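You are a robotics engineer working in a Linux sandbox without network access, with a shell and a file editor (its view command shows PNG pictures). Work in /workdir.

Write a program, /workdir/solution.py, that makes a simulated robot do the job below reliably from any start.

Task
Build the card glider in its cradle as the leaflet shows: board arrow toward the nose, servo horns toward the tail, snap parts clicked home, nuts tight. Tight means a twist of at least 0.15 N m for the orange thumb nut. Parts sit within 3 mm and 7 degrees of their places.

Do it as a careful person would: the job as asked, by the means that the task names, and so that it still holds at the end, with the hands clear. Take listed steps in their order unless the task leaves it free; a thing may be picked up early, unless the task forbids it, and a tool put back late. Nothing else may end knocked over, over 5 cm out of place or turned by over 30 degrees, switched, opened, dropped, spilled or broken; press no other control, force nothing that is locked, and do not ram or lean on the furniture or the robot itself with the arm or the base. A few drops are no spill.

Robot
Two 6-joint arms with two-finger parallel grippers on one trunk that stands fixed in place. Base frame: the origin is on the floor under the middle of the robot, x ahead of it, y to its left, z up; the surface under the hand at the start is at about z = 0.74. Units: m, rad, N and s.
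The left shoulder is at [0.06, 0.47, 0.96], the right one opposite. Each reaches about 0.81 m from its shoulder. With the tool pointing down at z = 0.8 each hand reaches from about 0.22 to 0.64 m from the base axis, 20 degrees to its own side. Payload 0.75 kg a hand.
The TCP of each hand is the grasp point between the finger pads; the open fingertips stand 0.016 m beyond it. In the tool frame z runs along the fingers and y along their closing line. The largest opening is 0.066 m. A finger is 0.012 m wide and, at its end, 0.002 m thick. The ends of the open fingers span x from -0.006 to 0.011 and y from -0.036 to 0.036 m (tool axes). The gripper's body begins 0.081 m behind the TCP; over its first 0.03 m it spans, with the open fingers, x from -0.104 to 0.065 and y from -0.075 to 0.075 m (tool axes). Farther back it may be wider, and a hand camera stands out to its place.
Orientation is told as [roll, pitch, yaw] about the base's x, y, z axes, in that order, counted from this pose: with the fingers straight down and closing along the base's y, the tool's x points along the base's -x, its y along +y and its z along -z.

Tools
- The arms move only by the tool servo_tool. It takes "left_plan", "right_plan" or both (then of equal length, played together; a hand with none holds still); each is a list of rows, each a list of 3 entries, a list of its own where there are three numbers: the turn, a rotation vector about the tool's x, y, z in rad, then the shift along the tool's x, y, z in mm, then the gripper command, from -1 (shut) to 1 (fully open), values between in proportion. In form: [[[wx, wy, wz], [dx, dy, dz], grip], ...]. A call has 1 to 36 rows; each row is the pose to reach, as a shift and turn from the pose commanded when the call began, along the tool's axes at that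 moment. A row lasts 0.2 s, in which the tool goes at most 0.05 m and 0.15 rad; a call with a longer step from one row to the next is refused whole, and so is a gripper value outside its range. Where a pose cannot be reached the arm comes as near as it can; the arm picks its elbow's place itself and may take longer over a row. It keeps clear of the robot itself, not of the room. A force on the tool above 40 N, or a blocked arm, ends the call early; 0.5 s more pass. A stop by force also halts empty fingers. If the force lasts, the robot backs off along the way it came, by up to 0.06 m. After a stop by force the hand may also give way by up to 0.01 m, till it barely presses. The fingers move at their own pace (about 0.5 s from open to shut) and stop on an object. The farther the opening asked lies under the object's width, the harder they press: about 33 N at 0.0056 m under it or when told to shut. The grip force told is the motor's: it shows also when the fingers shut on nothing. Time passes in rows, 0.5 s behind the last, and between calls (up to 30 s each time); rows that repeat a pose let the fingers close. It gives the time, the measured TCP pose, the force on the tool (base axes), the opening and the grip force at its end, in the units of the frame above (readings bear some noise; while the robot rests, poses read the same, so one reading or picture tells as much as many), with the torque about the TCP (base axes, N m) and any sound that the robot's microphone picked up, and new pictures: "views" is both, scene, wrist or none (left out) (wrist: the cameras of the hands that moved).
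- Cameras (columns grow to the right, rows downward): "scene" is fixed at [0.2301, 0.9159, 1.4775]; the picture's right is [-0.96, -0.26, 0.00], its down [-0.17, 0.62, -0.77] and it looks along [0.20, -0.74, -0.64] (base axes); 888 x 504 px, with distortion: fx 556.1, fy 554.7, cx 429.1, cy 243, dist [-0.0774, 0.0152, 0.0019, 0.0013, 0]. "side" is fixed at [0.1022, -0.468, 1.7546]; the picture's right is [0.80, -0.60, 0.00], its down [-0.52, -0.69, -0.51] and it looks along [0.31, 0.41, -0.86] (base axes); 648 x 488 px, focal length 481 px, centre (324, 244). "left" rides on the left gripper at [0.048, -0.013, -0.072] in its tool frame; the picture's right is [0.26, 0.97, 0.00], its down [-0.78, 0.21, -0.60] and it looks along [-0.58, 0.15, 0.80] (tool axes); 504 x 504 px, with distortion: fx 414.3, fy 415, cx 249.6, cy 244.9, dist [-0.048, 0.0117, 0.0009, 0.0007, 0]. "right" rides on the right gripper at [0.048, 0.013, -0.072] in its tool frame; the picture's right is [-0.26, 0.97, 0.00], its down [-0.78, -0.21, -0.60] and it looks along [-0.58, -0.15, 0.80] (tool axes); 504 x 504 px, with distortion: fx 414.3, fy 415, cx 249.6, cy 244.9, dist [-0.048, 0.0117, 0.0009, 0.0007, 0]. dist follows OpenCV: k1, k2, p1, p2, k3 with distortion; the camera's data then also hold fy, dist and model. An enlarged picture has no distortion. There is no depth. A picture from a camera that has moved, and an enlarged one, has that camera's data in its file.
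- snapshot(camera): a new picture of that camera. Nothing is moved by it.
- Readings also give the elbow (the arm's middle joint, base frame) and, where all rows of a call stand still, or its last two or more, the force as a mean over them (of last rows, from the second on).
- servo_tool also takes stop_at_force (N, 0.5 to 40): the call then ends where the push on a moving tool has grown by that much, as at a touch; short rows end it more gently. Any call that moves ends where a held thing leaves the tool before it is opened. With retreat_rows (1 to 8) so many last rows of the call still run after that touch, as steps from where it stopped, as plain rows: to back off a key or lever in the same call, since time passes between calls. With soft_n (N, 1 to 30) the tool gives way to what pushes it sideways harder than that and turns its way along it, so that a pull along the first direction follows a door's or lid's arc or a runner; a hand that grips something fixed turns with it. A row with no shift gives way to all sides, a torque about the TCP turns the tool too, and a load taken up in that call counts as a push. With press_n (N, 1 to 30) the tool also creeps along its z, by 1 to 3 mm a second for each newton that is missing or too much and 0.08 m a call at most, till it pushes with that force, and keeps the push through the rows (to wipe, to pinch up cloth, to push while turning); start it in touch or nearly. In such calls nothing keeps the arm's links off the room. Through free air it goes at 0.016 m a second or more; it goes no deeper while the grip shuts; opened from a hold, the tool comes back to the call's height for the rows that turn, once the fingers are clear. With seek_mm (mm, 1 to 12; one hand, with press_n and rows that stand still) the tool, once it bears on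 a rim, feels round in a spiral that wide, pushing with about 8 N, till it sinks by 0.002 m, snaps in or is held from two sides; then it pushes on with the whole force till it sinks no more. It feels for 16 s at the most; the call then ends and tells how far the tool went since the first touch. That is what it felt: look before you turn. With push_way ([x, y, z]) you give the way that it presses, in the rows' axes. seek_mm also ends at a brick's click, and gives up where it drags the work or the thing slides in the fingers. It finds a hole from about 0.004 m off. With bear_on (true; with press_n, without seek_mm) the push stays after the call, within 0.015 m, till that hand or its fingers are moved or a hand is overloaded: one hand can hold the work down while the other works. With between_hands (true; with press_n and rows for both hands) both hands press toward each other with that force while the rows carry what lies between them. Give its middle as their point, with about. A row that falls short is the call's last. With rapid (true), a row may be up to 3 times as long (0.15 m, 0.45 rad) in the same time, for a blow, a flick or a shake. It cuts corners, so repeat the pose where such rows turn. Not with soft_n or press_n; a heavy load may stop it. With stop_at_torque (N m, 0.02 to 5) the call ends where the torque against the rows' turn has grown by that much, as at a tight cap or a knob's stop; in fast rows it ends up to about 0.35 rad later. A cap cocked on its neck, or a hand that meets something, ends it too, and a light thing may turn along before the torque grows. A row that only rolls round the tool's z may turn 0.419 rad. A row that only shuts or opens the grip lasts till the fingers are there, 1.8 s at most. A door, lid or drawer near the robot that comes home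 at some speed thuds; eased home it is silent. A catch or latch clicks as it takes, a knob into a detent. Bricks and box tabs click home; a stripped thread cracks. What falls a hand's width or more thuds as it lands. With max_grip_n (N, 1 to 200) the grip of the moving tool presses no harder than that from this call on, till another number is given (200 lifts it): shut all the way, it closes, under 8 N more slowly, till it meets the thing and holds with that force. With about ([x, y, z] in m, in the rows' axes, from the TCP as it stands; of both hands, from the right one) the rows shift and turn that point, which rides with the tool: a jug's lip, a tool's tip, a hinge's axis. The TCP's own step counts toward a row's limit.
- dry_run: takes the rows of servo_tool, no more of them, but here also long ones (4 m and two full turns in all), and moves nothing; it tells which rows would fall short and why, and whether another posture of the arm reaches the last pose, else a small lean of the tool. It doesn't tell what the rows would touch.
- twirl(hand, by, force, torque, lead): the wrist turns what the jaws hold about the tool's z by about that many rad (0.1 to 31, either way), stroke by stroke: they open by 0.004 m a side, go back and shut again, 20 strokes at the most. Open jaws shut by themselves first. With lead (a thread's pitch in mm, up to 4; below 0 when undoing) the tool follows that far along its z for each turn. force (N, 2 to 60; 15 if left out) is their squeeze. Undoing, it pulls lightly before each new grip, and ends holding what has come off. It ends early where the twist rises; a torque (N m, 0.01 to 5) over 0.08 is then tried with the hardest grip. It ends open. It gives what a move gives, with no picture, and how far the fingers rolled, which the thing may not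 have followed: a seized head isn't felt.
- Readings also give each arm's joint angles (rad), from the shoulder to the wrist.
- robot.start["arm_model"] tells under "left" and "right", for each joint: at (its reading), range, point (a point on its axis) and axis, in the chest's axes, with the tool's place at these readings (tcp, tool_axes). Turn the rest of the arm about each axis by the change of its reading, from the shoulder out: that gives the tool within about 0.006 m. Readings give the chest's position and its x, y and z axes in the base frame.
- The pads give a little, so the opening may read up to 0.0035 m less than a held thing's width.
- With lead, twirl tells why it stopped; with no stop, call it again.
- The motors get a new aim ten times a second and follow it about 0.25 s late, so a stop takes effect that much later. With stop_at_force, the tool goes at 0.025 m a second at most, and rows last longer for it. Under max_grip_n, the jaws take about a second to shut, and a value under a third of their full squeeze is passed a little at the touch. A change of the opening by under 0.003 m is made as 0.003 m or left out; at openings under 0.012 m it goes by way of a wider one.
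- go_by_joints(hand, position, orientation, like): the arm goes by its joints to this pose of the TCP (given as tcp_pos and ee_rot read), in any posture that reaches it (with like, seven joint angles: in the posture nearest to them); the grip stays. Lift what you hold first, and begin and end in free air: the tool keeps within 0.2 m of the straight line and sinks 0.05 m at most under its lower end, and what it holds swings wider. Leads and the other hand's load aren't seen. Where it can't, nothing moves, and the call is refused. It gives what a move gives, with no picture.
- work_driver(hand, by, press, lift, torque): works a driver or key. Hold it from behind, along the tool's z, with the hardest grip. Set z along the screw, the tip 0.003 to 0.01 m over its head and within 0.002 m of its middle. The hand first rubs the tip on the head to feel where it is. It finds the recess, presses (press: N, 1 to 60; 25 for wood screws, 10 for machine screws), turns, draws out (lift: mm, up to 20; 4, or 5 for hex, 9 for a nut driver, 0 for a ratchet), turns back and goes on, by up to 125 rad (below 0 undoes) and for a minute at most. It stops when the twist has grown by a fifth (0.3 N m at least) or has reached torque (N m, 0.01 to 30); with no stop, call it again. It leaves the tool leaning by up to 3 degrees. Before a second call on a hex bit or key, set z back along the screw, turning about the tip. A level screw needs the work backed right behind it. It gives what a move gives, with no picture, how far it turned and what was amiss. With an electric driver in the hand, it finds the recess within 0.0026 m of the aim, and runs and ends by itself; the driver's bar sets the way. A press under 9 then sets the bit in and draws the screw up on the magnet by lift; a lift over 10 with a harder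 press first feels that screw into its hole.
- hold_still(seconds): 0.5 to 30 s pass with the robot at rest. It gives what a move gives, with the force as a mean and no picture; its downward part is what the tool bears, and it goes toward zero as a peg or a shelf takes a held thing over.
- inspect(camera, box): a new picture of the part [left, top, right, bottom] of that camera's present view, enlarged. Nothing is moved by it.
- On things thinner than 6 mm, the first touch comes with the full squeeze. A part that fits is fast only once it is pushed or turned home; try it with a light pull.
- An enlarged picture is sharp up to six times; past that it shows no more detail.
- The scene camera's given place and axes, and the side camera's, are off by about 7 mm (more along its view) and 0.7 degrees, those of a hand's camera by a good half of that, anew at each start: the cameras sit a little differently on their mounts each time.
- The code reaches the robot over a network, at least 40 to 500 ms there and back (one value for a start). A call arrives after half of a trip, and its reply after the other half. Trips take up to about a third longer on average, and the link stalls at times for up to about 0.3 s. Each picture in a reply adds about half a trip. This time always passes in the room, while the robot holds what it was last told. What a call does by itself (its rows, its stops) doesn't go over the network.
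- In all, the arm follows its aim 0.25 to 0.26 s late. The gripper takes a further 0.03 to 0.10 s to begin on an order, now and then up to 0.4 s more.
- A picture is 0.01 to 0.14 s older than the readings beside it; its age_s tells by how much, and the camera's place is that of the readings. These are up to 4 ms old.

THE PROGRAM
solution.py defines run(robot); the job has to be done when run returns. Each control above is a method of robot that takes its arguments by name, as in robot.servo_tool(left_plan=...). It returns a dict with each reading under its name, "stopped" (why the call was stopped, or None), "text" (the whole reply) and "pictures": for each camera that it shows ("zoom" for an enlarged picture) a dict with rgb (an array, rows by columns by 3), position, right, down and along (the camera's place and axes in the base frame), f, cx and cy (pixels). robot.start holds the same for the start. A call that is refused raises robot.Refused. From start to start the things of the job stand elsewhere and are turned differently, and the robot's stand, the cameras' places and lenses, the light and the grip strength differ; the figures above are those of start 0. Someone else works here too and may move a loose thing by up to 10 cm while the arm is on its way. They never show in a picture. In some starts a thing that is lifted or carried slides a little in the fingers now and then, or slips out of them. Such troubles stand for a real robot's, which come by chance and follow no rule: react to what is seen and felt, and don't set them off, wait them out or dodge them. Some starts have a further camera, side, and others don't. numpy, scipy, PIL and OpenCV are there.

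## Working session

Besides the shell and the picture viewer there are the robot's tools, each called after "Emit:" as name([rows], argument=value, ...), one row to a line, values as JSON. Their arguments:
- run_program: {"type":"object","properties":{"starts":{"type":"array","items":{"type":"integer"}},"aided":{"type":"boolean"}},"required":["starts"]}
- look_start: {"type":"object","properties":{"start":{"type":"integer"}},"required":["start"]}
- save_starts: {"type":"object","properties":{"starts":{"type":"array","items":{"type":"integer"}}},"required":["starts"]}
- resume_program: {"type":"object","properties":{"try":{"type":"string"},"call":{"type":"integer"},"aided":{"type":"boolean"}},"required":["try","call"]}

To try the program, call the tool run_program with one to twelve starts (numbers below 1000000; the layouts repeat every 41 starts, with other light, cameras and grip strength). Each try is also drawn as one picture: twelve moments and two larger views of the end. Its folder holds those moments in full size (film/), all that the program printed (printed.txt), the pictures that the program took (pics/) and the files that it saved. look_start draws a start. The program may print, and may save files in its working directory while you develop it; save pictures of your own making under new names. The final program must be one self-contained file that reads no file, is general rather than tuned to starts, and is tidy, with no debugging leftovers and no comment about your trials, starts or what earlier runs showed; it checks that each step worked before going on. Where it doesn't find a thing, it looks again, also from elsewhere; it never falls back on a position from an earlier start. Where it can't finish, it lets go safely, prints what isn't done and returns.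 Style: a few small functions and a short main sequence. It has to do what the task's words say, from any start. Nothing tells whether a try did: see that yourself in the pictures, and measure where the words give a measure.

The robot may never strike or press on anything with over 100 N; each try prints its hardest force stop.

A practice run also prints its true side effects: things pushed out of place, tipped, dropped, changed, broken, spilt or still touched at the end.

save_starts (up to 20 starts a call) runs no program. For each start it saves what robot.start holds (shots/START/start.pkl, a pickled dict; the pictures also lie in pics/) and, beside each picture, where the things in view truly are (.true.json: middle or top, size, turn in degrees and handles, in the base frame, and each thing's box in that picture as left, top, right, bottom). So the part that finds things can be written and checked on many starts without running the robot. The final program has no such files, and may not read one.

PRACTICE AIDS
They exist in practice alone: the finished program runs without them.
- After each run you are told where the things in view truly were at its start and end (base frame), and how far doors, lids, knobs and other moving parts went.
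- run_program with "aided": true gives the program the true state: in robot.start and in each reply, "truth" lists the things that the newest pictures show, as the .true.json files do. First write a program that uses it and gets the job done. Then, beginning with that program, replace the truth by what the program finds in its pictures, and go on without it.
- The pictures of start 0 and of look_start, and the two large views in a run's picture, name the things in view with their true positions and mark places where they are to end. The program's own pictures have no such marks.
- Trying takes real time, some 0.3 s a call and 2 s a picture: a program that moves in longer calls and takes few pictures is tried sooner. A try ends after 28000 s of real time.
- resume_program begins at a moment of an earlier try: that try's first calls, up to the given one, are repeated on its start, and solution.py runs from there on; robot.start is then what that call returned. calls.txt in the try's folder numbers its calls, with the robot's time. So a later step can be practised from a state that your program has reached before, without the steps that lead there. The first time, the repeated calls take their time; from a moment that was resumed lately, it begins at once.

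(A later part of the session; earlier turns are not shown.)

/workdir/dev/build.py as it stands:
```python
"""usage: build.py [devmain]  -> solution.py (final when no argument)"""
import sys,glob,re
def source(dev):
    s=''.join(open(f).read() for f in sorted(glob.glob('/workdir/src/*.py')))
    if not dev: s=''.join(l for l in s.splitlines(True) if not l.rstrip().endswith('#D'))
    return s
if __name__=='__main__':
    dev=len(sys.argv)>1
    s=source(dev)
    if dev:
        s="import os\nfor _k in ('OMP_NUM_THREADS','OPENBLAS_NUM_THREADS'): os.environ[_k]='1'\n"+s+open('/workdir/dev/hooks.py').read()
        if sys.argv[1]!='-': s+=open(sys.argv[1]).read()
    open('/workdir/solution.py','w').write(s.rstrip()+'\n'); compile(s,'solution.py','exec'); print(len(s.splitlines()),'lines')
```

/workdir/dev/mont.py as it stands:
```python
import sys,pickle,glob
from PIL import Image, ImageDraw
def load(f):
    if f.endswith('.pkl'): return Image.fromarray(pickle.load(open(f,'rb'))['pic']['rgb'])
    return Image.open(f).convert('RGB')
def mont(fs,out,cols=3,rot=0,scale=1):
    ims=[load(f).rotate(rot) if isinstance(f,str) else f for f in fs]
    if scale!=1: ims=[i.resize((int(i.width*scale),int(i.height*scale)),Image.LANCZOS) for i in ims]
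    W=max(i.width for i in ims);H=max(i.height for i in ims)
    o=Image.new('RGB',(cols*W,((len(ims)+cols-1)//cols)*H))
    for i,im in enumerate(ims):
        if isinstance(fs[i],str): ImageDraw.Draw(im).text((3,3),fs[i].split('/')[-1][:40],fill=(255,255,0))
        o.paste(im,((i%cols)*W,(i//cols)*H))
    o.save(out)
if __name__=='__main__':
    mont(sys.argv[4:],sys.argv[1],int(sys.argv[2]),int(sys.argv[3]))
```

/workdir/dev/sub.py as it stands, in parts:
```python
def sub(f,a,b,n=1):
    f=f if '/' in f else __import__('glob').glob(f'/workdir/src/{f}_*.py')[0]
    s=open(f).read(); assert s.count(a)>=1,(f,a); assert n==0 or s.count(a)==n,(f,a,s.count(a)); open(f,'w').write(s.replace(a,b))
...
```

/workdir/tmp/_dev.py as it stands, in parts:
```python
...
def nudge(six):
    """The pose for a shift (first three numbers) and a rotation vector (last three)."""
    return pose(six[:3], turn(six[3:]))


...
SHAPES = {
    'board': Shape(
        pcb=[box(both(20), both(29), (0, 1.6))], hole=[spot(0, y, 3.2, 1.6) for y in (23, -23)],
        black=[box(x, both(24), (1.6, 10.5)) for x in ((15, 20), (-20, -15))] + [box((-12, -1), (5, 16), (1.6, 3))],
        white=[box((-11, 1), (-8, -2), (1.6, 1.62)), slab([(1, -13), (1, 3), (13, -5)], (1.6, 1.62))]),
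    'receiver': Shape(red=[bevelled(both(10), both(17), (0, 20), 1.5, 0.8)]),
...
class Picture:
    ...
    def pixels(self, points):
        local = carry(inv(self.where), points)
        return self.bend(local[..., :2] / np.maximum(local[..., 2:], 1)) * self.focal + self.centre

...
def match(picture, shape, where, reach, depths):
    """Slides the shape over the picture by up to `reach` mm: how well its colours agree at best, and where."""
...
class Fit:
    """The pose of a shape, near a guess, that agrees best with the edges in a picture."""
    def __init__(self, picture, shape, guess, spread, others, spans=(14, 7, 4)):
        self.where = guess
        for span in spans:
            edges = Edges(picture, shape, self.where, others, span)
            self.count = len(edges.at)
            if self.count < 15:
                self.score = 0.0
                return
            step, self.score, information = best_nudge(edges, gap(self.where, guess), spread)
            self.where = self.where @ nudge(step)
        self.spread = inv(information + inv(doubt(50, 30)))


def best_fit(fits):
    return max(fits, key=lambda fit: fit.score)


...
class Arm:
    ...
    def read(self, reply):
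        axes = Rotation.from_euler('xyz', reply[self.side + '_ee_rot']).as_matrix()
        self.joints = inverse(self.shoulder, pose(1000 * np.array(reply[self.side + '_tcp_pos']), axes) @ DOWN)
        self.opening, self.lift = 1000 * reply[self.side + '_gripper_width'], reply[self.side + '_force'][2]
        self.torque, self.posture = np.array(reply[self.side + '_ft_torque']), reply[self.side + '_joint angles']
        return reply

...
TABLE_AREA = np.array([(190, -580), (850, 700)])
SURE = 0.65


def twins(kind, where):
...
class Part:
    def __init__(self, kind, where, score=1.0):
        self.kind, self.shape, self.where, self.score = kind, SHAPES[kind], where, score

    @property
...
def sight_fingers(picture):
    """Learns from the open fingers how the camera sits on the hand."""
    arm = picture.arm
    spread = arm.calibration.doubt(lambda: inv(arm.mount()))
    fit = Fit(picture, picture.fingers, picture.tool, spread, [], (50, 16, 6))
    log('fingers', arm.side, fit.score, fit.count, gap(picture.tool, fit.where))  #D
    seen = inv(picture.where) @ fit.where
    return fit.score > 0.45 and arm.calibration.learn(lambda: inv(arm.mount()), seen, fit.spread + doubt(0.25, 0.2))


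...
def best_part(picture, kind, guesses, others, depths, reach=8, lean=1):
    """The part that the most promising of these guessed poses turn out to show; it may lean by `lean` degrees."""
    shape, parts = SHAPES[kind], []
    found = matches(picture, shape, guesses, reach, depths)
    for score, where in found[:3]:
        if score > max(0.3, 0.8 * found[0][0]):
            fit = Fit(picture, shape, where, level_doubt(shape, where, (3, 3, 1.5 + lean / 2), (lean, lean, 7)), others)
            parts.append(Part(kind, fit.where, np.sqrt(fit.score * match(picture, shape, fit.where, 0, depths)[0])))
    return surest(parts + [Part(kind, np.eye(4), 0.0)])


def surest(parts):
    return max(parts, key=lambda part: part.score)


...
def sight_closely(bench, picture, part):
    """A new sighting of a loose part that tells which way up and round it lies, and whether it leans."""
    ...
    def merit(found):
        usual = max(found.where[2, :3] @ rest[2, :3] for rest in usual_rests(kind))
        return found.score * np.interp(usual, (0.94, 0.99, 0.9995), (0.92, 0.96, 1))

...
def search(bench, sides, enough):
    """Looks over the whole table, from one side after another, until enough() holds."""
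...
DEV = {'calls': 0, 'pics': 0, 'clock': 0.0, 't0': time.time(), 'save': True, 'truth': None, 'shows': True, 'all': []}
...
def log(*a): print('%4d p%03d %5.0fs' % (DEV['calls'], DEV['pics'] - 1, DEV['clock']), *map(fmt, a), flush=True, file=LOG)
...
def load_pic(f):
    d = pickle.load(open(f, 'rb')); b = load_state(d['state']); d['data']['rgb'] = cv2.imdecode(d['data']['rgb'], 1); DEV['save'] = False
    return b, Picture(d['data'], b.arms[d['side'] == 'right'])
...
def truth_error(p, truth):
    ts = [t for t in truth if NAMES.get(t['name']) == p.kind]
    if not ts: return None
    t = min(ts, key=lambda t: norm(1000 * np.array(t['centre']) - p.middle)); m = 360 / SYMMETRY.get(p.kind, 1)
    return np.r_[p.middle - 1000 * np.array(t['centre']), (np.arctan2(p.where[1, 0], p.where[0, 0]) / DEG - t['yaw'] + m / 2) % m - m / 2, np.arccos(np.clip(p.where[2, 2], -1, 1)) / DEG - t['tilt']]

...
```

```bash
cd /workdir; cat src/01_math.py src/02_shape.py src/03_kit.py; cat dev/hooks.py
```

```text
"""Builds the card glider: finds the kit with the hand cameras, then fits its parts in the leaflet's order."""
import itertools
from functools import cached_property, lru_cache

import cv2
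import numpy as np
from numpy.linalg import inv, norm
from scipy.optimize import least_squares
from scipy.spatial import ConvexHull
from scipy.spatial.transform import Rotation

# ---------------------------------------------------------------- poses (mm, rad)

DEG = np.pi / 180
TABLE_Z, FAR = 740.0, 1e5


class Trouble(Exception):
    """A step did not work out."""


def turn(vector):
    return cv2.Rodrigues(np.array(vector, float))[0]


def pose(place=(0, 0, 0), axes=np.eye(3)):
    matrix = np.eye(4)
    matrix[:3, :3], matrix[:3, 3] = axes, place
    return matrix


def shift(x=0.0, y=0.0, z=0.0):
    return pose((x, y, z))


def spin(x=0.0, y=0.0, z=0.0):
    return pose(axes=turn((x, y, z)))


def nudge(six):
    """The pose for a shift (first three numbers) and a rotation vector (last three)."""
    return pose(six[:3], turn(six[3:]))


def gap(start, end):
    """The six numbers with which start @ nudge(...) gives end."""
    step = inv(start) @ end
    return np.r_[step[:3, 3], Rotation.from_matrix(step[:3, :3]).as_rotvec()]


def carry(matrix, points):
    return np.asarray(points, float) @ matrix[:3, :3].T + matrix[:3, 3]


def apart(start, end, point):
    """How a point that rides along shifts from one pose to another, and the turn, in the room's axes."""
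    return np.r_[carry(end, point) - carry(start, point), Rotation.from_matrix(end[:3, :3] @ start[:3, :3].T).as_rotvec()]


def unit(vectors):
    return vectors / np.maximum(norm(vectors, axis=-1, keepdims=True), 1e-9)


def doubt(mm, degrees, frame=np.eye(4)):
    """Covariance of a nudge whose spread is given along and about the axes of `frame`."""
    root = np.kron(np.eye(2), frame[:3, :3])
    root[:3, 3:] = np.cross(frame[:3, 3], frame[:3, :3].T).T
    root = root * np.r_[np.ones(3) * mm, np.ones(3) * np.array(degrees) * DEG]
    return root @ root.T


# ---------------------------------------------------------------- shapes made of coloured convex solids

# Each colour as seen against the table: log brightness, log red/green, log blue/green, then their spreads.
TINTS = {
    'table': (-0.1, 0.0, 0.0, 0.4, 0.05, 0.035),
    'white': (0.45, 0.28, 0.16, 0.35, 0.06, 0.045),
    'paper': (0.4, 0.3, 0.11, 0.45, 0.06, 0.06),
    'wood': (0.2, 0.44, -0.15, 0.35, 0.06, 0.07),
    'card': (0.15, 0.46, -0.09, 0.25, 0.07, 0.05),
    'orange': (-0.05, 0.86, -0.46, 0.4, 0.16, 0.25),
    'red': (-0.3, 1.25, 0.1, 0.55, 0.3, 0.12),
    'blue': (-0.45, -0.25, 0.7, 0.4, 0.27, 0.17),
    'black': (-1.15, 0.27, 0.1, 0.4, 0.11, 0.11),
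    'pcb': (0.15, 0.01, -0.06, 0.25, 0.07, 0.05),
    'grey': (-0.4, 0.16, 0.06, 0.38, 0.06, 0.05),
    'glass': (-0.05, 0.18, 0.13, 0.3, 0.06, 0.04),
    'hole': (-0.5, 0.3, 0.0, 0.7, 0.45, 0.35),
    'silver': (0.0, 0.26, 0.14, 0.6, 0.06, 0.05)}
COLOUR = {name: number for number, name in enumerate(TINTS)}
TINT, TINT_SPREAD = np.hsplit(np.array(list(TINTS.values())), 2)
LOG_RGB = TINT @ np.array([[3, 3, 3], [2, -1, -1], [-1, -1, 2]]) / 3


def box(x, y, z):
    return np.array(list(itertools.product(x, y, z)), float)


def both(half, middle=0.0):
    return middle - half, middle + half


def slab(outline, z):
    return np.array([(x, y, level) for x, y in outline for level in z], float)


def round_solid(x, y, *rings, sides=12):
    """A solid of revolution about an upright axis, from (radius, height) rings."""
    angles = np.arange(sides) * 2 * np.pi / sides
    return np.array([(x + r * np.cos(a), y + r * np.sin(a), z) for r, z in rings for a in angles])


def spot(x, y, radius, z):
    return round_solid(x, y, (radius, z - 0.01), (radius, z + 0.01))


def peg(x, y, radius, foot, top):
    return round_solid(x, y, (radius, foot), (radius, top - radius), (radius / 2, top))


def bevelled(x, y, z, foot, top):
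    """A box with its lower and upper edges cut back."""
    ends = [box((x[0] + cut, x[1] - cut), (y[0] + cut, y[1] - cut), (level,)) for cut, level in zip((foot, top), z)]
    return np.vstack([box(x, y, (z[0] + foot, z[1] - top)), *ends])


def walls(x, y, inner_x, inner_y, z):
    return [box((x[0], inner_x[0]), y, z), box((inner_x[1], x[1]), y, z),
            box(inner_x, (y[0], inner_y[0]), z), box(inner_x, (inner_y[1], y[1]), z)]


def mirrored(*solids):
    return [solid * (1, side, 1) for solid in solids for side in (1, -1)]


class Shape:
    """Coloured convex solids, with the planes that bound them and the edges between these."""

    def __init__(self, **solids_by_colour):
        self.by_colour = solids_by_colour
        self.solids = [solid for group in solids_by_colour.values() for solid in group]
        colours = [COLOUR[name] for name, group in solids_by_colour.items() for _ in group]
        self.corners = np.vstack(self.solids)
        planes, edges, first, offset = [], [], [], 0
        for solid in self.solids:
            hull = ConvexHull(solid)
            face = np.argmax(hull.equations[:, :3] @ hull.equations[:, :3].T > 0.99999, axis=1)
            kept, face = np.unique(face, return_inverse=True)
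            first.append(len(planes))
            for i, j in zip(*np.nonzero(face[hull.neighbors] > face[:, None])):
                ends = np.delete(hull.simplices[i], j) + offset
                edges.append([*ends, face[i] + first[-1], face[hull.neighbors[i, j]] + first[-1]])
            planes += list(hull.equations[kept])
            offset += len(solid)
        self.planes, self.edges = np.array(planes), np.array(edges)
        self.first, self.last = np.array(first), np.array(first[1:] + [len(planes)])
        self.colours = np.repeat(colours, self.last - self.first)
        self.centres = np.array([solid.mean(0) for solid in self.solids])
        self.radii = np.array([norm(solid - solid.mean(0), axis=1).max() for solid in self.solids])
        self.middle = (self.corners.min(0) + self.corners.max(0)) / 2
        self.half = self.corners.max(0) - self.middle
        self.radius = norm(self.corners - self.middle, axis=1).max()

    def hit(self, eye, rays):
        """For unit rays from eye: the distance to the shape (inf for a miss) and the plane met."""
        distance, plane = np.full(len(rays), np.inf), np.zeros(len(rays), int)
        height, toward = self.planes[:, :3] @ eye + self.planes[:, 3], self.centres - eye
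        aimed = (toward @ rays.T) ** 2 > ((toward ** 2).sum(1) - self.radii ** 2)[:, None]
        for solid in np.flatnonzero(aimed.any(1)):
            start, end, near = self.first[solid], self.last[solid], np.flatnonzero(aimed[solid])
            slope = self.planes[start:end, :3] @ rays[near].T + 1e-12
            reach = -height[start:end, None] / slope
            entry = np.where(slope < 0, reach, -np.inf)
            inside, leave = entry.max(0), np.where(slope > 0, reach, np.inf).min(0)
            met = (inside < leave) & (inside > 0) & (inside < distance[near])
            distance[near[met]], plane[near[met]] = inside[met], start + entry[:, met].argmax(0)
        return distance, plane

    def clearance(self, points):
        """About how far each point lies outside the shape."""
        result = (abs(points - self.middle) - self.half).max(1)
        near = np.flatnonzero(result < 40)
        if len(near):
            heights = self.planes[:, :3] @ points[near].T + self.planes[:, 3:]
            nearest = np.min([heights[start:end].max(0) for start, end in zip(self.first, self.last)], axis=0)
            result[near] = np.maximum(result[near], nearest)
        return result

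    def skin(self, spacing):
        """Points about evenly spread over the surfaces of the solids."""
        points = []
        for triangle in np.vstack([solid[ConvexHull(solid).simplices] for solid in self.solids]):
            n = int(np.ptp(triangle, axis=0).max() / spacing) + 1
            points.append(np.array([(i, j, n - i - j) for i in range(n + 1) for j in range(n + 1 - i)]) @ triangle / n)
        points = np.vstack([self.corners, *points])
        return points[np.unique(np.floor(points / spacing), axis=0, return_index=True)[1]]

    @cached_property
    def points(self):
        return np.vstack([self.corners, self.skin(8)])

    @cached_property
    def outline(self):
        return self.skin(20)

    @cached_property
    def balance(self):
        """The centre of mass, if all is equally dense."""
        faces = [solid[ConvexHull(solid).simplices] - solid.mean(0) for solid in self.solids]
        middles = np.vstack([centre + face.sum(1) / 4 for centre, face in zip(self.centres, faces)])
        return np.average(middles, axis=0, weights=abs(np.linalg.det(np.vstack(faces))))

    def poise(self, where):
        """How high the centre of mass is above the lowest corner."""
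        return carry(where, self.balance)[2] - carry(where, self.corners)[:, 2].min()

    def edge_samples(self, eye, spacing):
        """Edge numbers and fractions along them, for the creases and outlines that face the eye."""
        facing = self.planes[:, :3] @ eye + self.planes[:, 3] > 0
        a, b = self.edges[:, 2], self.edges[:, 3]
        sharp = (self.planes[a, :3] * self.planes[b, :3]).sum(1) < 0.75
        length = norm(self.corners[self.edges[:, 0]] - self.corners[self.edges[:, 1]], axis=1)
        shown = (facing[a] != facing[b]) | (sharp & facing[a])
        counts = np.where(shown & (length > 0.5), np.ceil(length / spacing), 0).astype(int)
        edge = np.repeat(np.arange(len(counts)), counts)
        return edge, (np.arange(len(edge)) - np.repeat(np.cumsum(counts) - counts, counts) + 0.5) / counts[edge]


def joined(things):
    """One shape made of (shape, pose) pairs."""
    solids = {name: [carry(where, solid) for shape, where in things for solid in shape.by_colour.get(name, ())] for name in TINTS}
    return Shape(**solids)


def trace(things, eye, rays):
    """Distance, colour number and surface normal of what each ray meets among (shape, pose) pairs."""
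    distance, colour = np.full(len(rays), FAR), np.zeros(len(rays), int)
    normal = np.tile((0.0, 0.0, 1.0), (len(rays), 1))
    for shape, where in things:
        reach, plane = shape.hit(carry(inv(where), eye), rays @ where[:3, :3])
        met = reach < distance
        distance[met], colour[met] = reach[met], shape.colours[plane[met]]
        normal[met] = shape.planes[plane[met], :3] @ where[:3, :3].T
    return distance, colour, normal


def clearance(things, points):
    """About how far each point lies from the nearest of these things, up to 100 mm."""
    result, middle, radius = np.full(len(points), 100.0), (points.min(0) + points.max(0)) / 2, norm(np.ptp(points, axis=0))
    for shape, where in things:
        if norm(carry(where, shape.middle) - middle) < shape.radius + radius / 2 + 60:
            result = np.minimum(result, shape.clearance((points - where[:3, 3]) @ where[:3, :3]))
    return result


# ---------------------------------------------------------------- the kit (x to the nose, z up, origin underneath)


def card_panel(root, tip):
    """A swept card and its black leading edge, from (trailing x, leading x, y) at root and tip."""
    (back_a, front_a, a), (back_b, front_b, b) = root, tip
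    border = [(front_a - 9, a), (front_b - 9, b)]
    return slab([(back_a, a), (back_b, b), *border], (0, 3)), slab([(front_a, a), (front_b, b), *border], (0, 3))


def wing(side):
    card, edge = (solid * (1, side, 1) for solid in card_panel((-51, 43, 14), (-41, 1, 124)))
    return Shape(white=[box(both(30), both(14), (0, 10))], hole=[spot(x, 0, 3.7, 10) for x in (15, -18)],
                 card=[card], black=[edge])


def nose_section(x, half, foot, top, cut):
    return np.vstack([box((x,), both(half), (foot + 2, top - cut)), box((x,), both(half - cut), (top,)),
                      box((x,), both(half - 2), (foot,))])


def hatch_rim(ends):
    """One side of the clear lid, cut back so that the lip shows through it."""
    return np.vstack([slab(ends, (5, 7)), slab(ends - 3.4 * np.sign(ends), (5,))])


TAIL_CARD, TAIL_EDGE = card_panel((-32, 24, 11), (-32, -6, 75))
SHAPES = {
    'board': Shape(
        pcb=[box(both(20), both(29), (0, 1.6))], hole=[spot(0, y, 3.2, 1.6) for y in (23, -23)],
        black=[box(x, both(24), (1.6, 10.5)) for x in ((15, 20), (-20, -15))] + [box((-12, -1), (5, 16), (1.6, 3))],
        white=[box((-11, 1), (-8, -2), (1.6, 1.62)), slab([(1, -13), (1, 3), (13, -5)], (1.6, 1.62))]),
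    'receiver': Shape(red=[bevelled(both(10), both(17), (0, 20), 1.5, 0.8)]),
    'battery': Shape(blue=[bevelled(both(15), both(30), (0, 22), 1.5, 1.5)]),
    'boom': Shape(white=[
        *[box(x, both(14), (0, 22)) for x in ((-84.5, -24.9), (3.9, 19.1), (47.9, 62.2), (76.8, 84.5))],
        *mirrored(box((-24.9, 47.9), (6.9, 14), (0, 22)), box((62.2, 76.8), (7.3, 14), (0, 22))),
        box((-24.9, 47.9), both(14), (0, 3)), *[peg(x, 0, 3, 22, 44) for x in (-72.5, -46.5)]]),
    'servo': Shape(
        grey=[bevelled(both(14), both(6.5), (0, 27), 1, 0), box(both(19), both(6.5), (19, 21)),
              round_solid(-7.5, 0, (6.2, 27), (6.2, 31))],
        white=[round_solid(-7.5, 0, (3.6, 31), (3.6, 35)), box((-21, -7.5), both(2.5), (33, 34.5))],
        silver=[box(both(10), both(6.51), (5.5, 15.5))]),
    'tailplane': Shape(white=[box(both(22), both(11), (0, 10))], hole=[spot(x, 0, 3.5, 10) for x in (13, -13)],
                       card=mirrored(TAIL_CARD), black=mirrored(TAIL_EDGE)),
    'fin': Shape(orange=[box(both(22), both(9), (0, 14))], hole=[spot(x, 0, 3.8, 0) for x in (13, -13)],
                 card=[np.vstack([box((-22, 22), both(1.5), (14,)), box((-26, -6), both(1.5), (72,))])]),
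    'left wing': wing(1),
    'right wing': wing(-1),
    'nut': Shape(orange=[round_solid(0, 0, (12, 6), (12, 18), sides=20), round_solid(0, 0, (7, 0), (7, 6))],
                 hole=[spot(0, 0, 3.3, 18)]),
    'hatch': Shape(
        glass=[*mirrored(hatch_rim([(85, 42), (-85, 42)])), *[hatch_rim([(x, 42), (x, -42)]) for x in (85, -85)],
               box(both(78.6), both(35.6), (0, 0.05))],
        grey=[*mirrored(box(both(70), (35.6, 38.6), (0, 5))),
              *[box(both(1.5, x), both(30), (0, 5)) for x in (80.1, -80.1)]],
        black=[bevelled(both(22), both(6), (7, 23), 0, 0.8)]),
    'nose': Shape(orange=[np.vstack([nose_section(-29.5, 28, 0, 24, 4), nose_section(-4.5, 28, 0, 24, 4),
                                     nose_section(15.5, 19, 0.2, 19, 4), nose_section(29.5, 7, 2, 12, 3.5)])])}
HULL = Shape(
    white=[*walls(both(85), both(42), both(82), both(39), (22, 53)), box(both(85), both(42), (22, 24.5)),
           *walls(both(18.4, 48), both(33.4), both(15.6, 48), both(30.6), (24.5, 31)),
           *walls(both(13.4, -54), both(20.4), both(10.6, -54), both(17.6), (24.5, 31)),
           *[box(both(14.5, x), both(14), (22, 29)) for x in (99.5, -99.5)],
           *[box(both(7, x), both(7), (29, 43.3)) for x in (101, -101)],
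           *mirrored(box((-20, 12), (19.1, 26.9), (24.5, 33)), peg(-4, 23, 2.35, 33, 40.3),
                     box((-12, 48), (42, 72), (32.6, 43)), peg(0, 58, 3, 43, 57.3),
                     *walls((-64, -26), (42, 68), both(14.35, -45), both(6.85, 57), (29.5, 51.2)),
                     box((-64, -26), (42, 68), (29.5, 32)))],
    silver=mirrored(round_solid(33, 58, (3, 43), (3, 63.8), (2, 65.3))))
STAND = Shape(
    black=[solid * (end, 1, 1) for end in (1, -1)
           for solid in mirrored(box((85.3, 93), (31, 42), (8, 26.5)), box((68, 84), (42, 51), (8, 26.5)))],
    wood=[box((-262, 118), both(54), (0, 8)), box((-5, 35), both(150), (0, 8)), box((-83, 105), both(27), (8, 22)),
          box((-246, -207), both(12), (8, 29)), *mirrored(box((-5, 35), (132.3, 148), (8, 42.8)))])
CRADLE = Shape(**HULL.by_colour, **STAND.by_colour)
LEAFLET = Shape(paper=[np.vstack([box((0, 3), both(210), (4,)), box((152, 155), both(210), (268,))]),
                       box((0, 190), both(210), (0, 4))])
PLATFORM = Shape(black=[box((-200, 176), both(590), (780, 838)),
                        *mirrored(round_solid(60, 470, (85, 838), (85, 1000)))])
HAND_BODY = Shape(black=[box((-25, 32), both(76), (-112, -81)), box((-106, -20), both(32), (-160, -98)),
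                         box((38, 68), both(26), (-92, -60)), box(both(45), both(45), (-245, -112))])
FINGER_SECTIONS = [(-1.4, 8.6, 0, 1.8, 16), (-14.7, 16.3, 3.7, 18.4, -22.1), (-22.3, 22.5, 5.8, 24.6, -44),
                   (-25, 27, 6, 24, -52), (-19, 19, 7, 24, -81)]
TIP = shift(3.6, 0, 16)
WIDEST = 66.0
# The leaflet's order: what goes where in the cradle.
STEPS = [
    ('board', (-4, 0, 33)), ('receiver', (-54, 0, 24.5)), ('battery', (48, 0, 24.5)), ('boom', (-170.5, 0, 29)),
    ('servo', (-45, 57, 32.2)), ('servo', (-45, -57, 32.2)), ('servo', (-137, 0, 32)), ('servo', (-181, 0, 32)),
    ('tailplane', (-230, 0, 51)), ('fin', (-230, 0, 61)), ('left wing', (18, 58, 43)), ('right wing', (18, -58, 43)),
    ('nut', (33, 58, 53)), ('nut', (33, -58, 53)), ('hatch', (0, 0, 48)), ('nose', (115, 0, 29))]


def shadow(steps):
    """The room between the parts of these steps and the table."""
    seated = [SHAPES[kind].corners + place for kind, place in steps]
    return Shape(glass=[np.vstack([corners, corners * (1, 1, 0)]) for corners in seated])


def finger(opening, sections=FINGER_SECTIONS):
    rings = [box((x0, x1), (opening / 2 + inner, opening / 2 + outer), (z,)) for x0, x1, inner, outer, z in sections]
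    return list(map(np.vstack, zip(rings, rings[1:])))


@lru_cache(None)
def hand_points(opening):
    """Points on the hand, and the room that each should keep."""
    end, rest = Shape(black=finger(opening)[:1]), Shape(black=finger(opening)[1:])
    points = np.vstack([*mirrored(end.corners, end.skin(3.5), rest.skin(9)), HAND_BODY.corners, HAND_BODY.skin(20)])
    return points, 0.8 + 0.07 * (TIP[2, 3] - points[:, 2])



# ---- dev hooks
import pickle, time, copy, sys, os
from PIL import Image
np.set_printoptions(linewidth=220, suppress=True, precision=2)
DEV = {'calls': 0, 'pics': 0, 'clock': 0.0, 't0': time.time(), 'save': True, 'truth': None, 'shows': True, 'all': []}
def fmt(x):
    if isinstance(x, np.ndarray) and x.shape == (6,): return '[%.2f %.2f %.2f | %.2f %.2f %.2f]' % tuple(np.r_[x[:3], x[3:] / DEG])
    if isinstance(x, (float, np.floating)): return '%.2f' % x
    return str(x)
def log(*a): print('%4d p%03d %5.0fs' % (DEV['calls'], DEV['pics'] - 1, DEV['clock']), *map(fmt, a), flush=True, file=LOG)
LOG = open('log.txt', 'a') if '/runs/' in os.getcwd() else sys.stdout
def overlay(picture, scene, others, k=2):
    im = cv2.resize(picture.rgb, None, fx=k, fy=k, interpolation=cv2.INTER_CUBIC)
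    for i, (sh, w) in enumerate(scene):
        e = Edges(picture, sh, w, scene[:i] + scene[i + 1:] + [o for o in others if not any(o[0] is s[0] and norm(o[1][:3, 3] - s[1][:3, 3]) < 12 for s in scene)], 4)
        for u in e.at: cv2.circle(im, tuple(int(x) for x in np.round(((u + 0.5) * k - 0.5) * 8)), 8, [(255, 0, 0), (255, 255, 0), (0, 255, 255), (255, 0, 255)][i % 4], -1, cv2.LINE_AA, 3)
    return Image.fromarray(im).rotate(180)
def show(picture, scene, others, tag):
    if DEV['shows']:
        os.makedirs('ov', exist_ok=True); overlay(picture, scene, others).save('ov/p%03d_%s.jpg' % (picture.number, tag.replace(' ', '_')), quality=85)
_pinit = Picture.__init__
def _pic(self, data, arm):
    _pinit(self, data, arm); self.rgb = np.asarray(data['rgb'], np.uint8); self.number = DEV['pics']; DEV['pics'] += 1
    if DEV['save']:
        os.makedirs('rec', exist_ok=True)
        d = dict(data); d['rgb'] = cv2.imencode('.png', self.rgb)[1]
        pickle.dump({'data': d, 'side': arm.side, 'state': dump_state(DEV['bench'])}, open('rec/p%03d.pkl' % self.number, 'wb'))
Picture.__init__ = _pic
class Spy:
    def __init__(s, robot): s.r = robot; s.start = robot.start; s.Refused = robot.Refused
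    def __getattr__(s, name):
        def call(**kw):
            r = getattr(s.r, name)(**kw); DEV['calls'] += 1; DEV['clock'] = r.get('clock', DEV['clock']); DEV['last'] = r
            if r.get('truth'): DEV['truth'] = r['truth']; DEV['all'] = [t for t in DEV['all'] if not any(t['name'] == o['name'] and norm(np.subtract(t['centre'], o['centre'])) < 0.01 for o in r['truth'])] + r['truth']
            extra = [l for l in r['text'].split('\n') if l and not l.startswith(('clock', 'left_', 'right_', 'chest', 'pictures', 'truth', 'stops so far', 'taken')) and 'joints allow a turn' not in l]
            if extra or r.get('stopped'): log('   >>', name, r.get('stopped'), ' / '.join(l for l in extra if l != r.get('stopped'))[:400])
            return r
        return call
def dump_part(p): return None if p is None else {k: v for k, v in p.__dict__.items() if k != 'shape'}
def load_part(d):
    if d is None: return None
    p = Part.__new__(Part); p.__dict__.update(d); p.shape = SHAPES[p.kind]; return p
def dump_state(b):
    return copy.deepcopy({'cal': b.calibration.__dict__, 'loose': [dump_part(p) for p in b.loose], 'fitted': [dump_part(p) for p in b.fitted],
            'rest': {k: v for k, v in b.__dict__.items() if k not in ('robot', 'calibration', 'arms', 'loose', 'fitted')},
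            'arms': [{k: (dump_part(v) if k == 'held' else v) for k, v in a.__dict__.items() if k not in ('robot', 'calibration', 'grasp')} | {'grasp': a.grasp and a.grasp.__dict__} for a in b.arms],
            'dev': {k: DEV[k] for k in ('calls', 'pics', 'truth')}})
def load_state(d, robot=None):
    d = copy.deepcopy(d); b = Bench.__new__(Bench); b.robot = robot; b.calibration = Calibration(); b.calibration.__dict__.update(d['cal']); b.__dict__.update(d['rest'])
    b.loose, b.fitted = [load_part(p) for p in d['loose']], [load_part(p) for p in d['fitted']]; b.arms = []
    for s in d['arms']:
        a = Arm.__new__(Arm); a.tried = []; a.halted = False; a.__dict__.update(s); a.held = load_part(a.held); a.robot = robot; g = s.get('grasp'); a.grasp = g and Grasp.__new__(Grasp); g and a.grasp.__dict__.update(g); a.calibration = b.calibration; b.arms.append(a)
    DEV.update(d['dev']); DEV['bench'] = b
    return b
def checkpoint(b, tag=''):
    os.makedirs('ck', exist_ok=True); pickle.dump(dump_state(b), open('ck/c%d.pkl' % DEV['calls'], 'wb')); log('CHECKPOINT', tag, 'real %.0f cpu %.0f' % (time.time() - DEV['t0'], time.process_time()))
_binit = Bench.__init__
def _bench(self, robot):
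    _binit(self, Spy(robot)); DEV['bench'] = self; DEV['truth'] = robot.start.get('truth')
Bench.__init__ = _bench
def load_pic(f):
    d = pickle.load(open(f, 'rb')); b = load_state(d['state']); d['data']['rgb'] = cv2.imdecode(d['data']['rgb'], 1); DEV['save'] = False
    return b, Picture(d['data'], b.arms[d['side'] == 'right'])
NAMES = {'glider control board': 'board', 'glider receiver': 'receiver', 'glider battery': 'battery', 'glider tail boom': 'boom', 'glider servo': 'servo', 'card tailplane': 'tailplane', 'card tail fin': 'fin', 'left card wing': 'left wing', 'right card wing': 'right wing', 'orange thumb nut': 'nut', 'clear glider hatch': 'hatch', 'glider nose': 'nose'}
def truth_error(p, truth):
    ts = [t for t in truth if NAMES.get(t['name']) == p.kind]
    if not ts: return None
    t = min(ts, key=lambda t: norm(1000 * np.array(t['centre']) - p.middle)); m = 360 / SYMMETRY.get(p.kind, 1)
    return np.r_[p.middle - 1000 * np.array(t['centre']), (np.arctan2(p.where[1, 0], p.where[0, 0]) / DEG - t['yaw'] + m / 2) % m - m / 2, np.arccos(np.clip(p.where[2, 2], -1, 1)) / DEG - t['tilt']]

_play = Arm.play
TRACE = open('trace.pkl', 'ab') if '/runs/' in os.getcwd() else None
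def _traced(self, aims, views='none', **options):
    before, was = self.joints, self.aim; r = _play(self, aims, views, **options)
    if TRACE: pickle.dump({'call': DEV['calls'], 'side': self.side, 'was': was, 'aims': np.array(aims), 'before': before, 'joints': self.joints, 'q': r[self.side + '_joint angles'], 'F': r[self.side + '_force'], 'T': r[self.side + '_ft_torque'], 'clock': r['clock'], 'opt': options, 'w': self.opening, 'tag': DEV.get('tag')}, TRACE); TRACE.flush()
    return r
Arm.play = _traced
def load_trace(run):
    out = []; f = open(f'/workdir/runs/{run}/trace.pkl', 'rb')
    while True:
        try: out.append(pickle.load(f))
        except EOFError: return out
def resume(robot, run, call):
    return load_state(pickle.load(open(f'/workdir/runs/{run}/ck/c{call}.pkl', 'rb')), Spy(robot))

_run = run
def run(robot):
    import traceback
    try: _run(robot)
    except Exception: log(traceback.format_exc()); print('CRASH')
    checkpoint(DEV['bench'], 'end')
```

```bash
cd /workdir; dev/py - <<'E'
from sub import *
sub('06',"""    fit = Fit(picture, picture.fingers, picture.tool, spread, [], (50, 16, 6))
""","""    starts = np.random.default_rng(0).multivariate_normal(np.zeros(6), spread, 14) * np.sign(np.arange(14))[:, None]
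    fit = best_fit(Fit(picture, picture.fingers, picture.tool @ nudge(start), spread, [], (50, 16, 6)) for start in starts)
""")
sub('04',"""            self.count = len(edges.at)
            if self.count < 15:""","""            self.count, self.extent = len(edges.at), len(np.unique(edges.at // 4, axis=0))
            if self.count < 15:""")
sub('06',"""    def __init__(self, kind, where, score=1.0):
        self.kind, self.shape, self.where, self.score = kind, SHAPES[kind], where, score
""","""    \"\"\"A part as sighted: `score` tells how well it agreed with the picture, `extent` how much edge it showed.\"\"\"

    def __init__(self, kind, where, score=1.0, extent=0):
        self.kind, self.shape, self.where, self.score, self.extent = kind, SHAPES[kind], where, score, extent

    @property
    def evidence(self):
        return self.score * (self.score * self.extent) ** POWER
""")
sub('06',"SURE = 0.65\n","SURE = 0.65\nPOWER = 0.3\n")
sub('06',"""            parts.append(Part(kind, fit.where, np.sqrt(fit.score * match(picture, shape, fit.where, 0, depths)[0])))
    return surest(parts + [Part(kind, np.eye(4), 0.0)])
""","""            score = np.sqrt(fit.score * match(picture, shape, fit.where, 0, depths)[0])
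            parts.append(Part(kind, fit.where, score, fit.extent))
    return max(parts, key=lambda part: part.evidence, default=Part(kind, np.eye(4), 0.0))
""")
sub('09',"return found.score * np.interp(usual","return found.evidence * np.interp(usual")
E
cat dev/py; ls runs | tail -30; cat dev/sub.py
```

```text
#!/bin/bash
ulimit -v 2500000
PYTHONPATH=$PYTHONPATH:/workdir/dev exec python "$@"
018_start1
018_start2
018_start3
018_start4
018_start5
018_start6
018_start7
018_start8
019_start2
020_start2
021_start2
022_start1
023_start0
023_start1
023_start2
023_start3
023_start4
023_start5
024_start0
024_start11
024_start12
024_start20
024_start21
024_start27
024_start30
024_start31
024_start33
024_start36
024_start5
024_start8
def sub(f,a,b,n=1):
    f=f if '/' in f else __import__('glob').glob(f'/workdir/src/{f}_*.py')[0]
    s=open(f).read(); assert s.count(a)>=1,(f,a); assert n==0 or s.count(a)==n,(f,a,s.count(a)); open(f,'w').write(s.replace(a,b))
def between(f,a,b,new):
    """replace from the start of a up to (not including) b"""
    f=f if '/' in f else __import__('glob').glob(f'/workdir/src/{f}_*.py')[0]
    s=open(f).read(); assert s.count(a)==1,(f,a,s.count(a)); i=s.index(a); j=s.index(b,i+1) if b else len(s); open(f,'w').write(s[:i]+new+s[j:])
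```

```bash
cd /workdir; grep -c ' closely ' runs/024*/log.txt | tr '\n' ' '; grep -c ' closely \| leaning ' runs/023*/log.txt | tr '\n' ' '
cat > tmp/t32.py <<'E'
from env import *
import re
DEV['shows']=False
G=globals()
out=[]
_bp=best_part
for run in sys.argv[2:]:
    lines=open(f'{run}/log.txt').read().splitlines()
    for i,l in enumerate(lines):
        if ' leaning ' in l or ' closely ' in l:
            p=l.split()[1]; m=re.search(r'(?:again|closely) ([a-z ]+?) \d',l if 'closely' in l else lines[i-1]); kind=m.group(1)
            b,pic=load_pic(f'{run}/rec/{p}.pkl')
            part=min((q for q in b.loose if q.kind==kind),key=lambda q: norm(pic.pixels(q.middle)-(250,170)))
            cands=[]
            def rec(*a,**k):
                f=_bp(*a,**k); cands.append((f.where.copy(),f.score,f.extent,truth_error(f,DEV['truth'] or []),len(a)>6)); return f
            G['best_part']=rec
            print(run,end=' '); f=sight_closely(b,pic,part)
            out.append((run,p,kind,cands))
pickle.dump(out,open(sys.argv[1],'wb'))
E
(timeout 560 dev/py tmp/t32.py tmp/c1.pkl runs/024_start{0,11,12,20,21,27} > tmp/c1.txt 2>&1 &) ; timeout 560 dev/py tmp/t32.py tmp/c2.pkl runs/024_start{30,31,33,36,5,8} > tmp/c2.txt 2>&1; sleep 15; wc -l tmp/c1.txt tmp/c2.txt; ls -la tmp/c?.pkl
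```

```text
runs/024_start0/log.txt:7 runs/024_start11/log.txt:7 runs/024_start12/log.txt:15 runs/024_start20/log.txt:13 runs/024_start21/log.txt:10 runs/024_start27/log.txt:5 runs/024_start30/log.txt:8 runs/024_start31/log.txt:4 runs/024_start33/log.txt:3 runs/024_start36/log.txt:4 runs/024_start5/log.txt:13 runs/024_start8/log.txt:3 runs/023_start0/log.txt:10 runs/023_start1/log.txt:15 runs/023_start2/log.txt:19 runs/023_start3/log.txt:22 runs/023_start4/log.txt:6 runs/023_start5/log.txt:20    33 tmp/c1.txt
   39 tmp/c2.txt
   72 total
-rw-r--r-- 1 agent agent 889 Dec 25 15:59 tmp/c2.pkl
```

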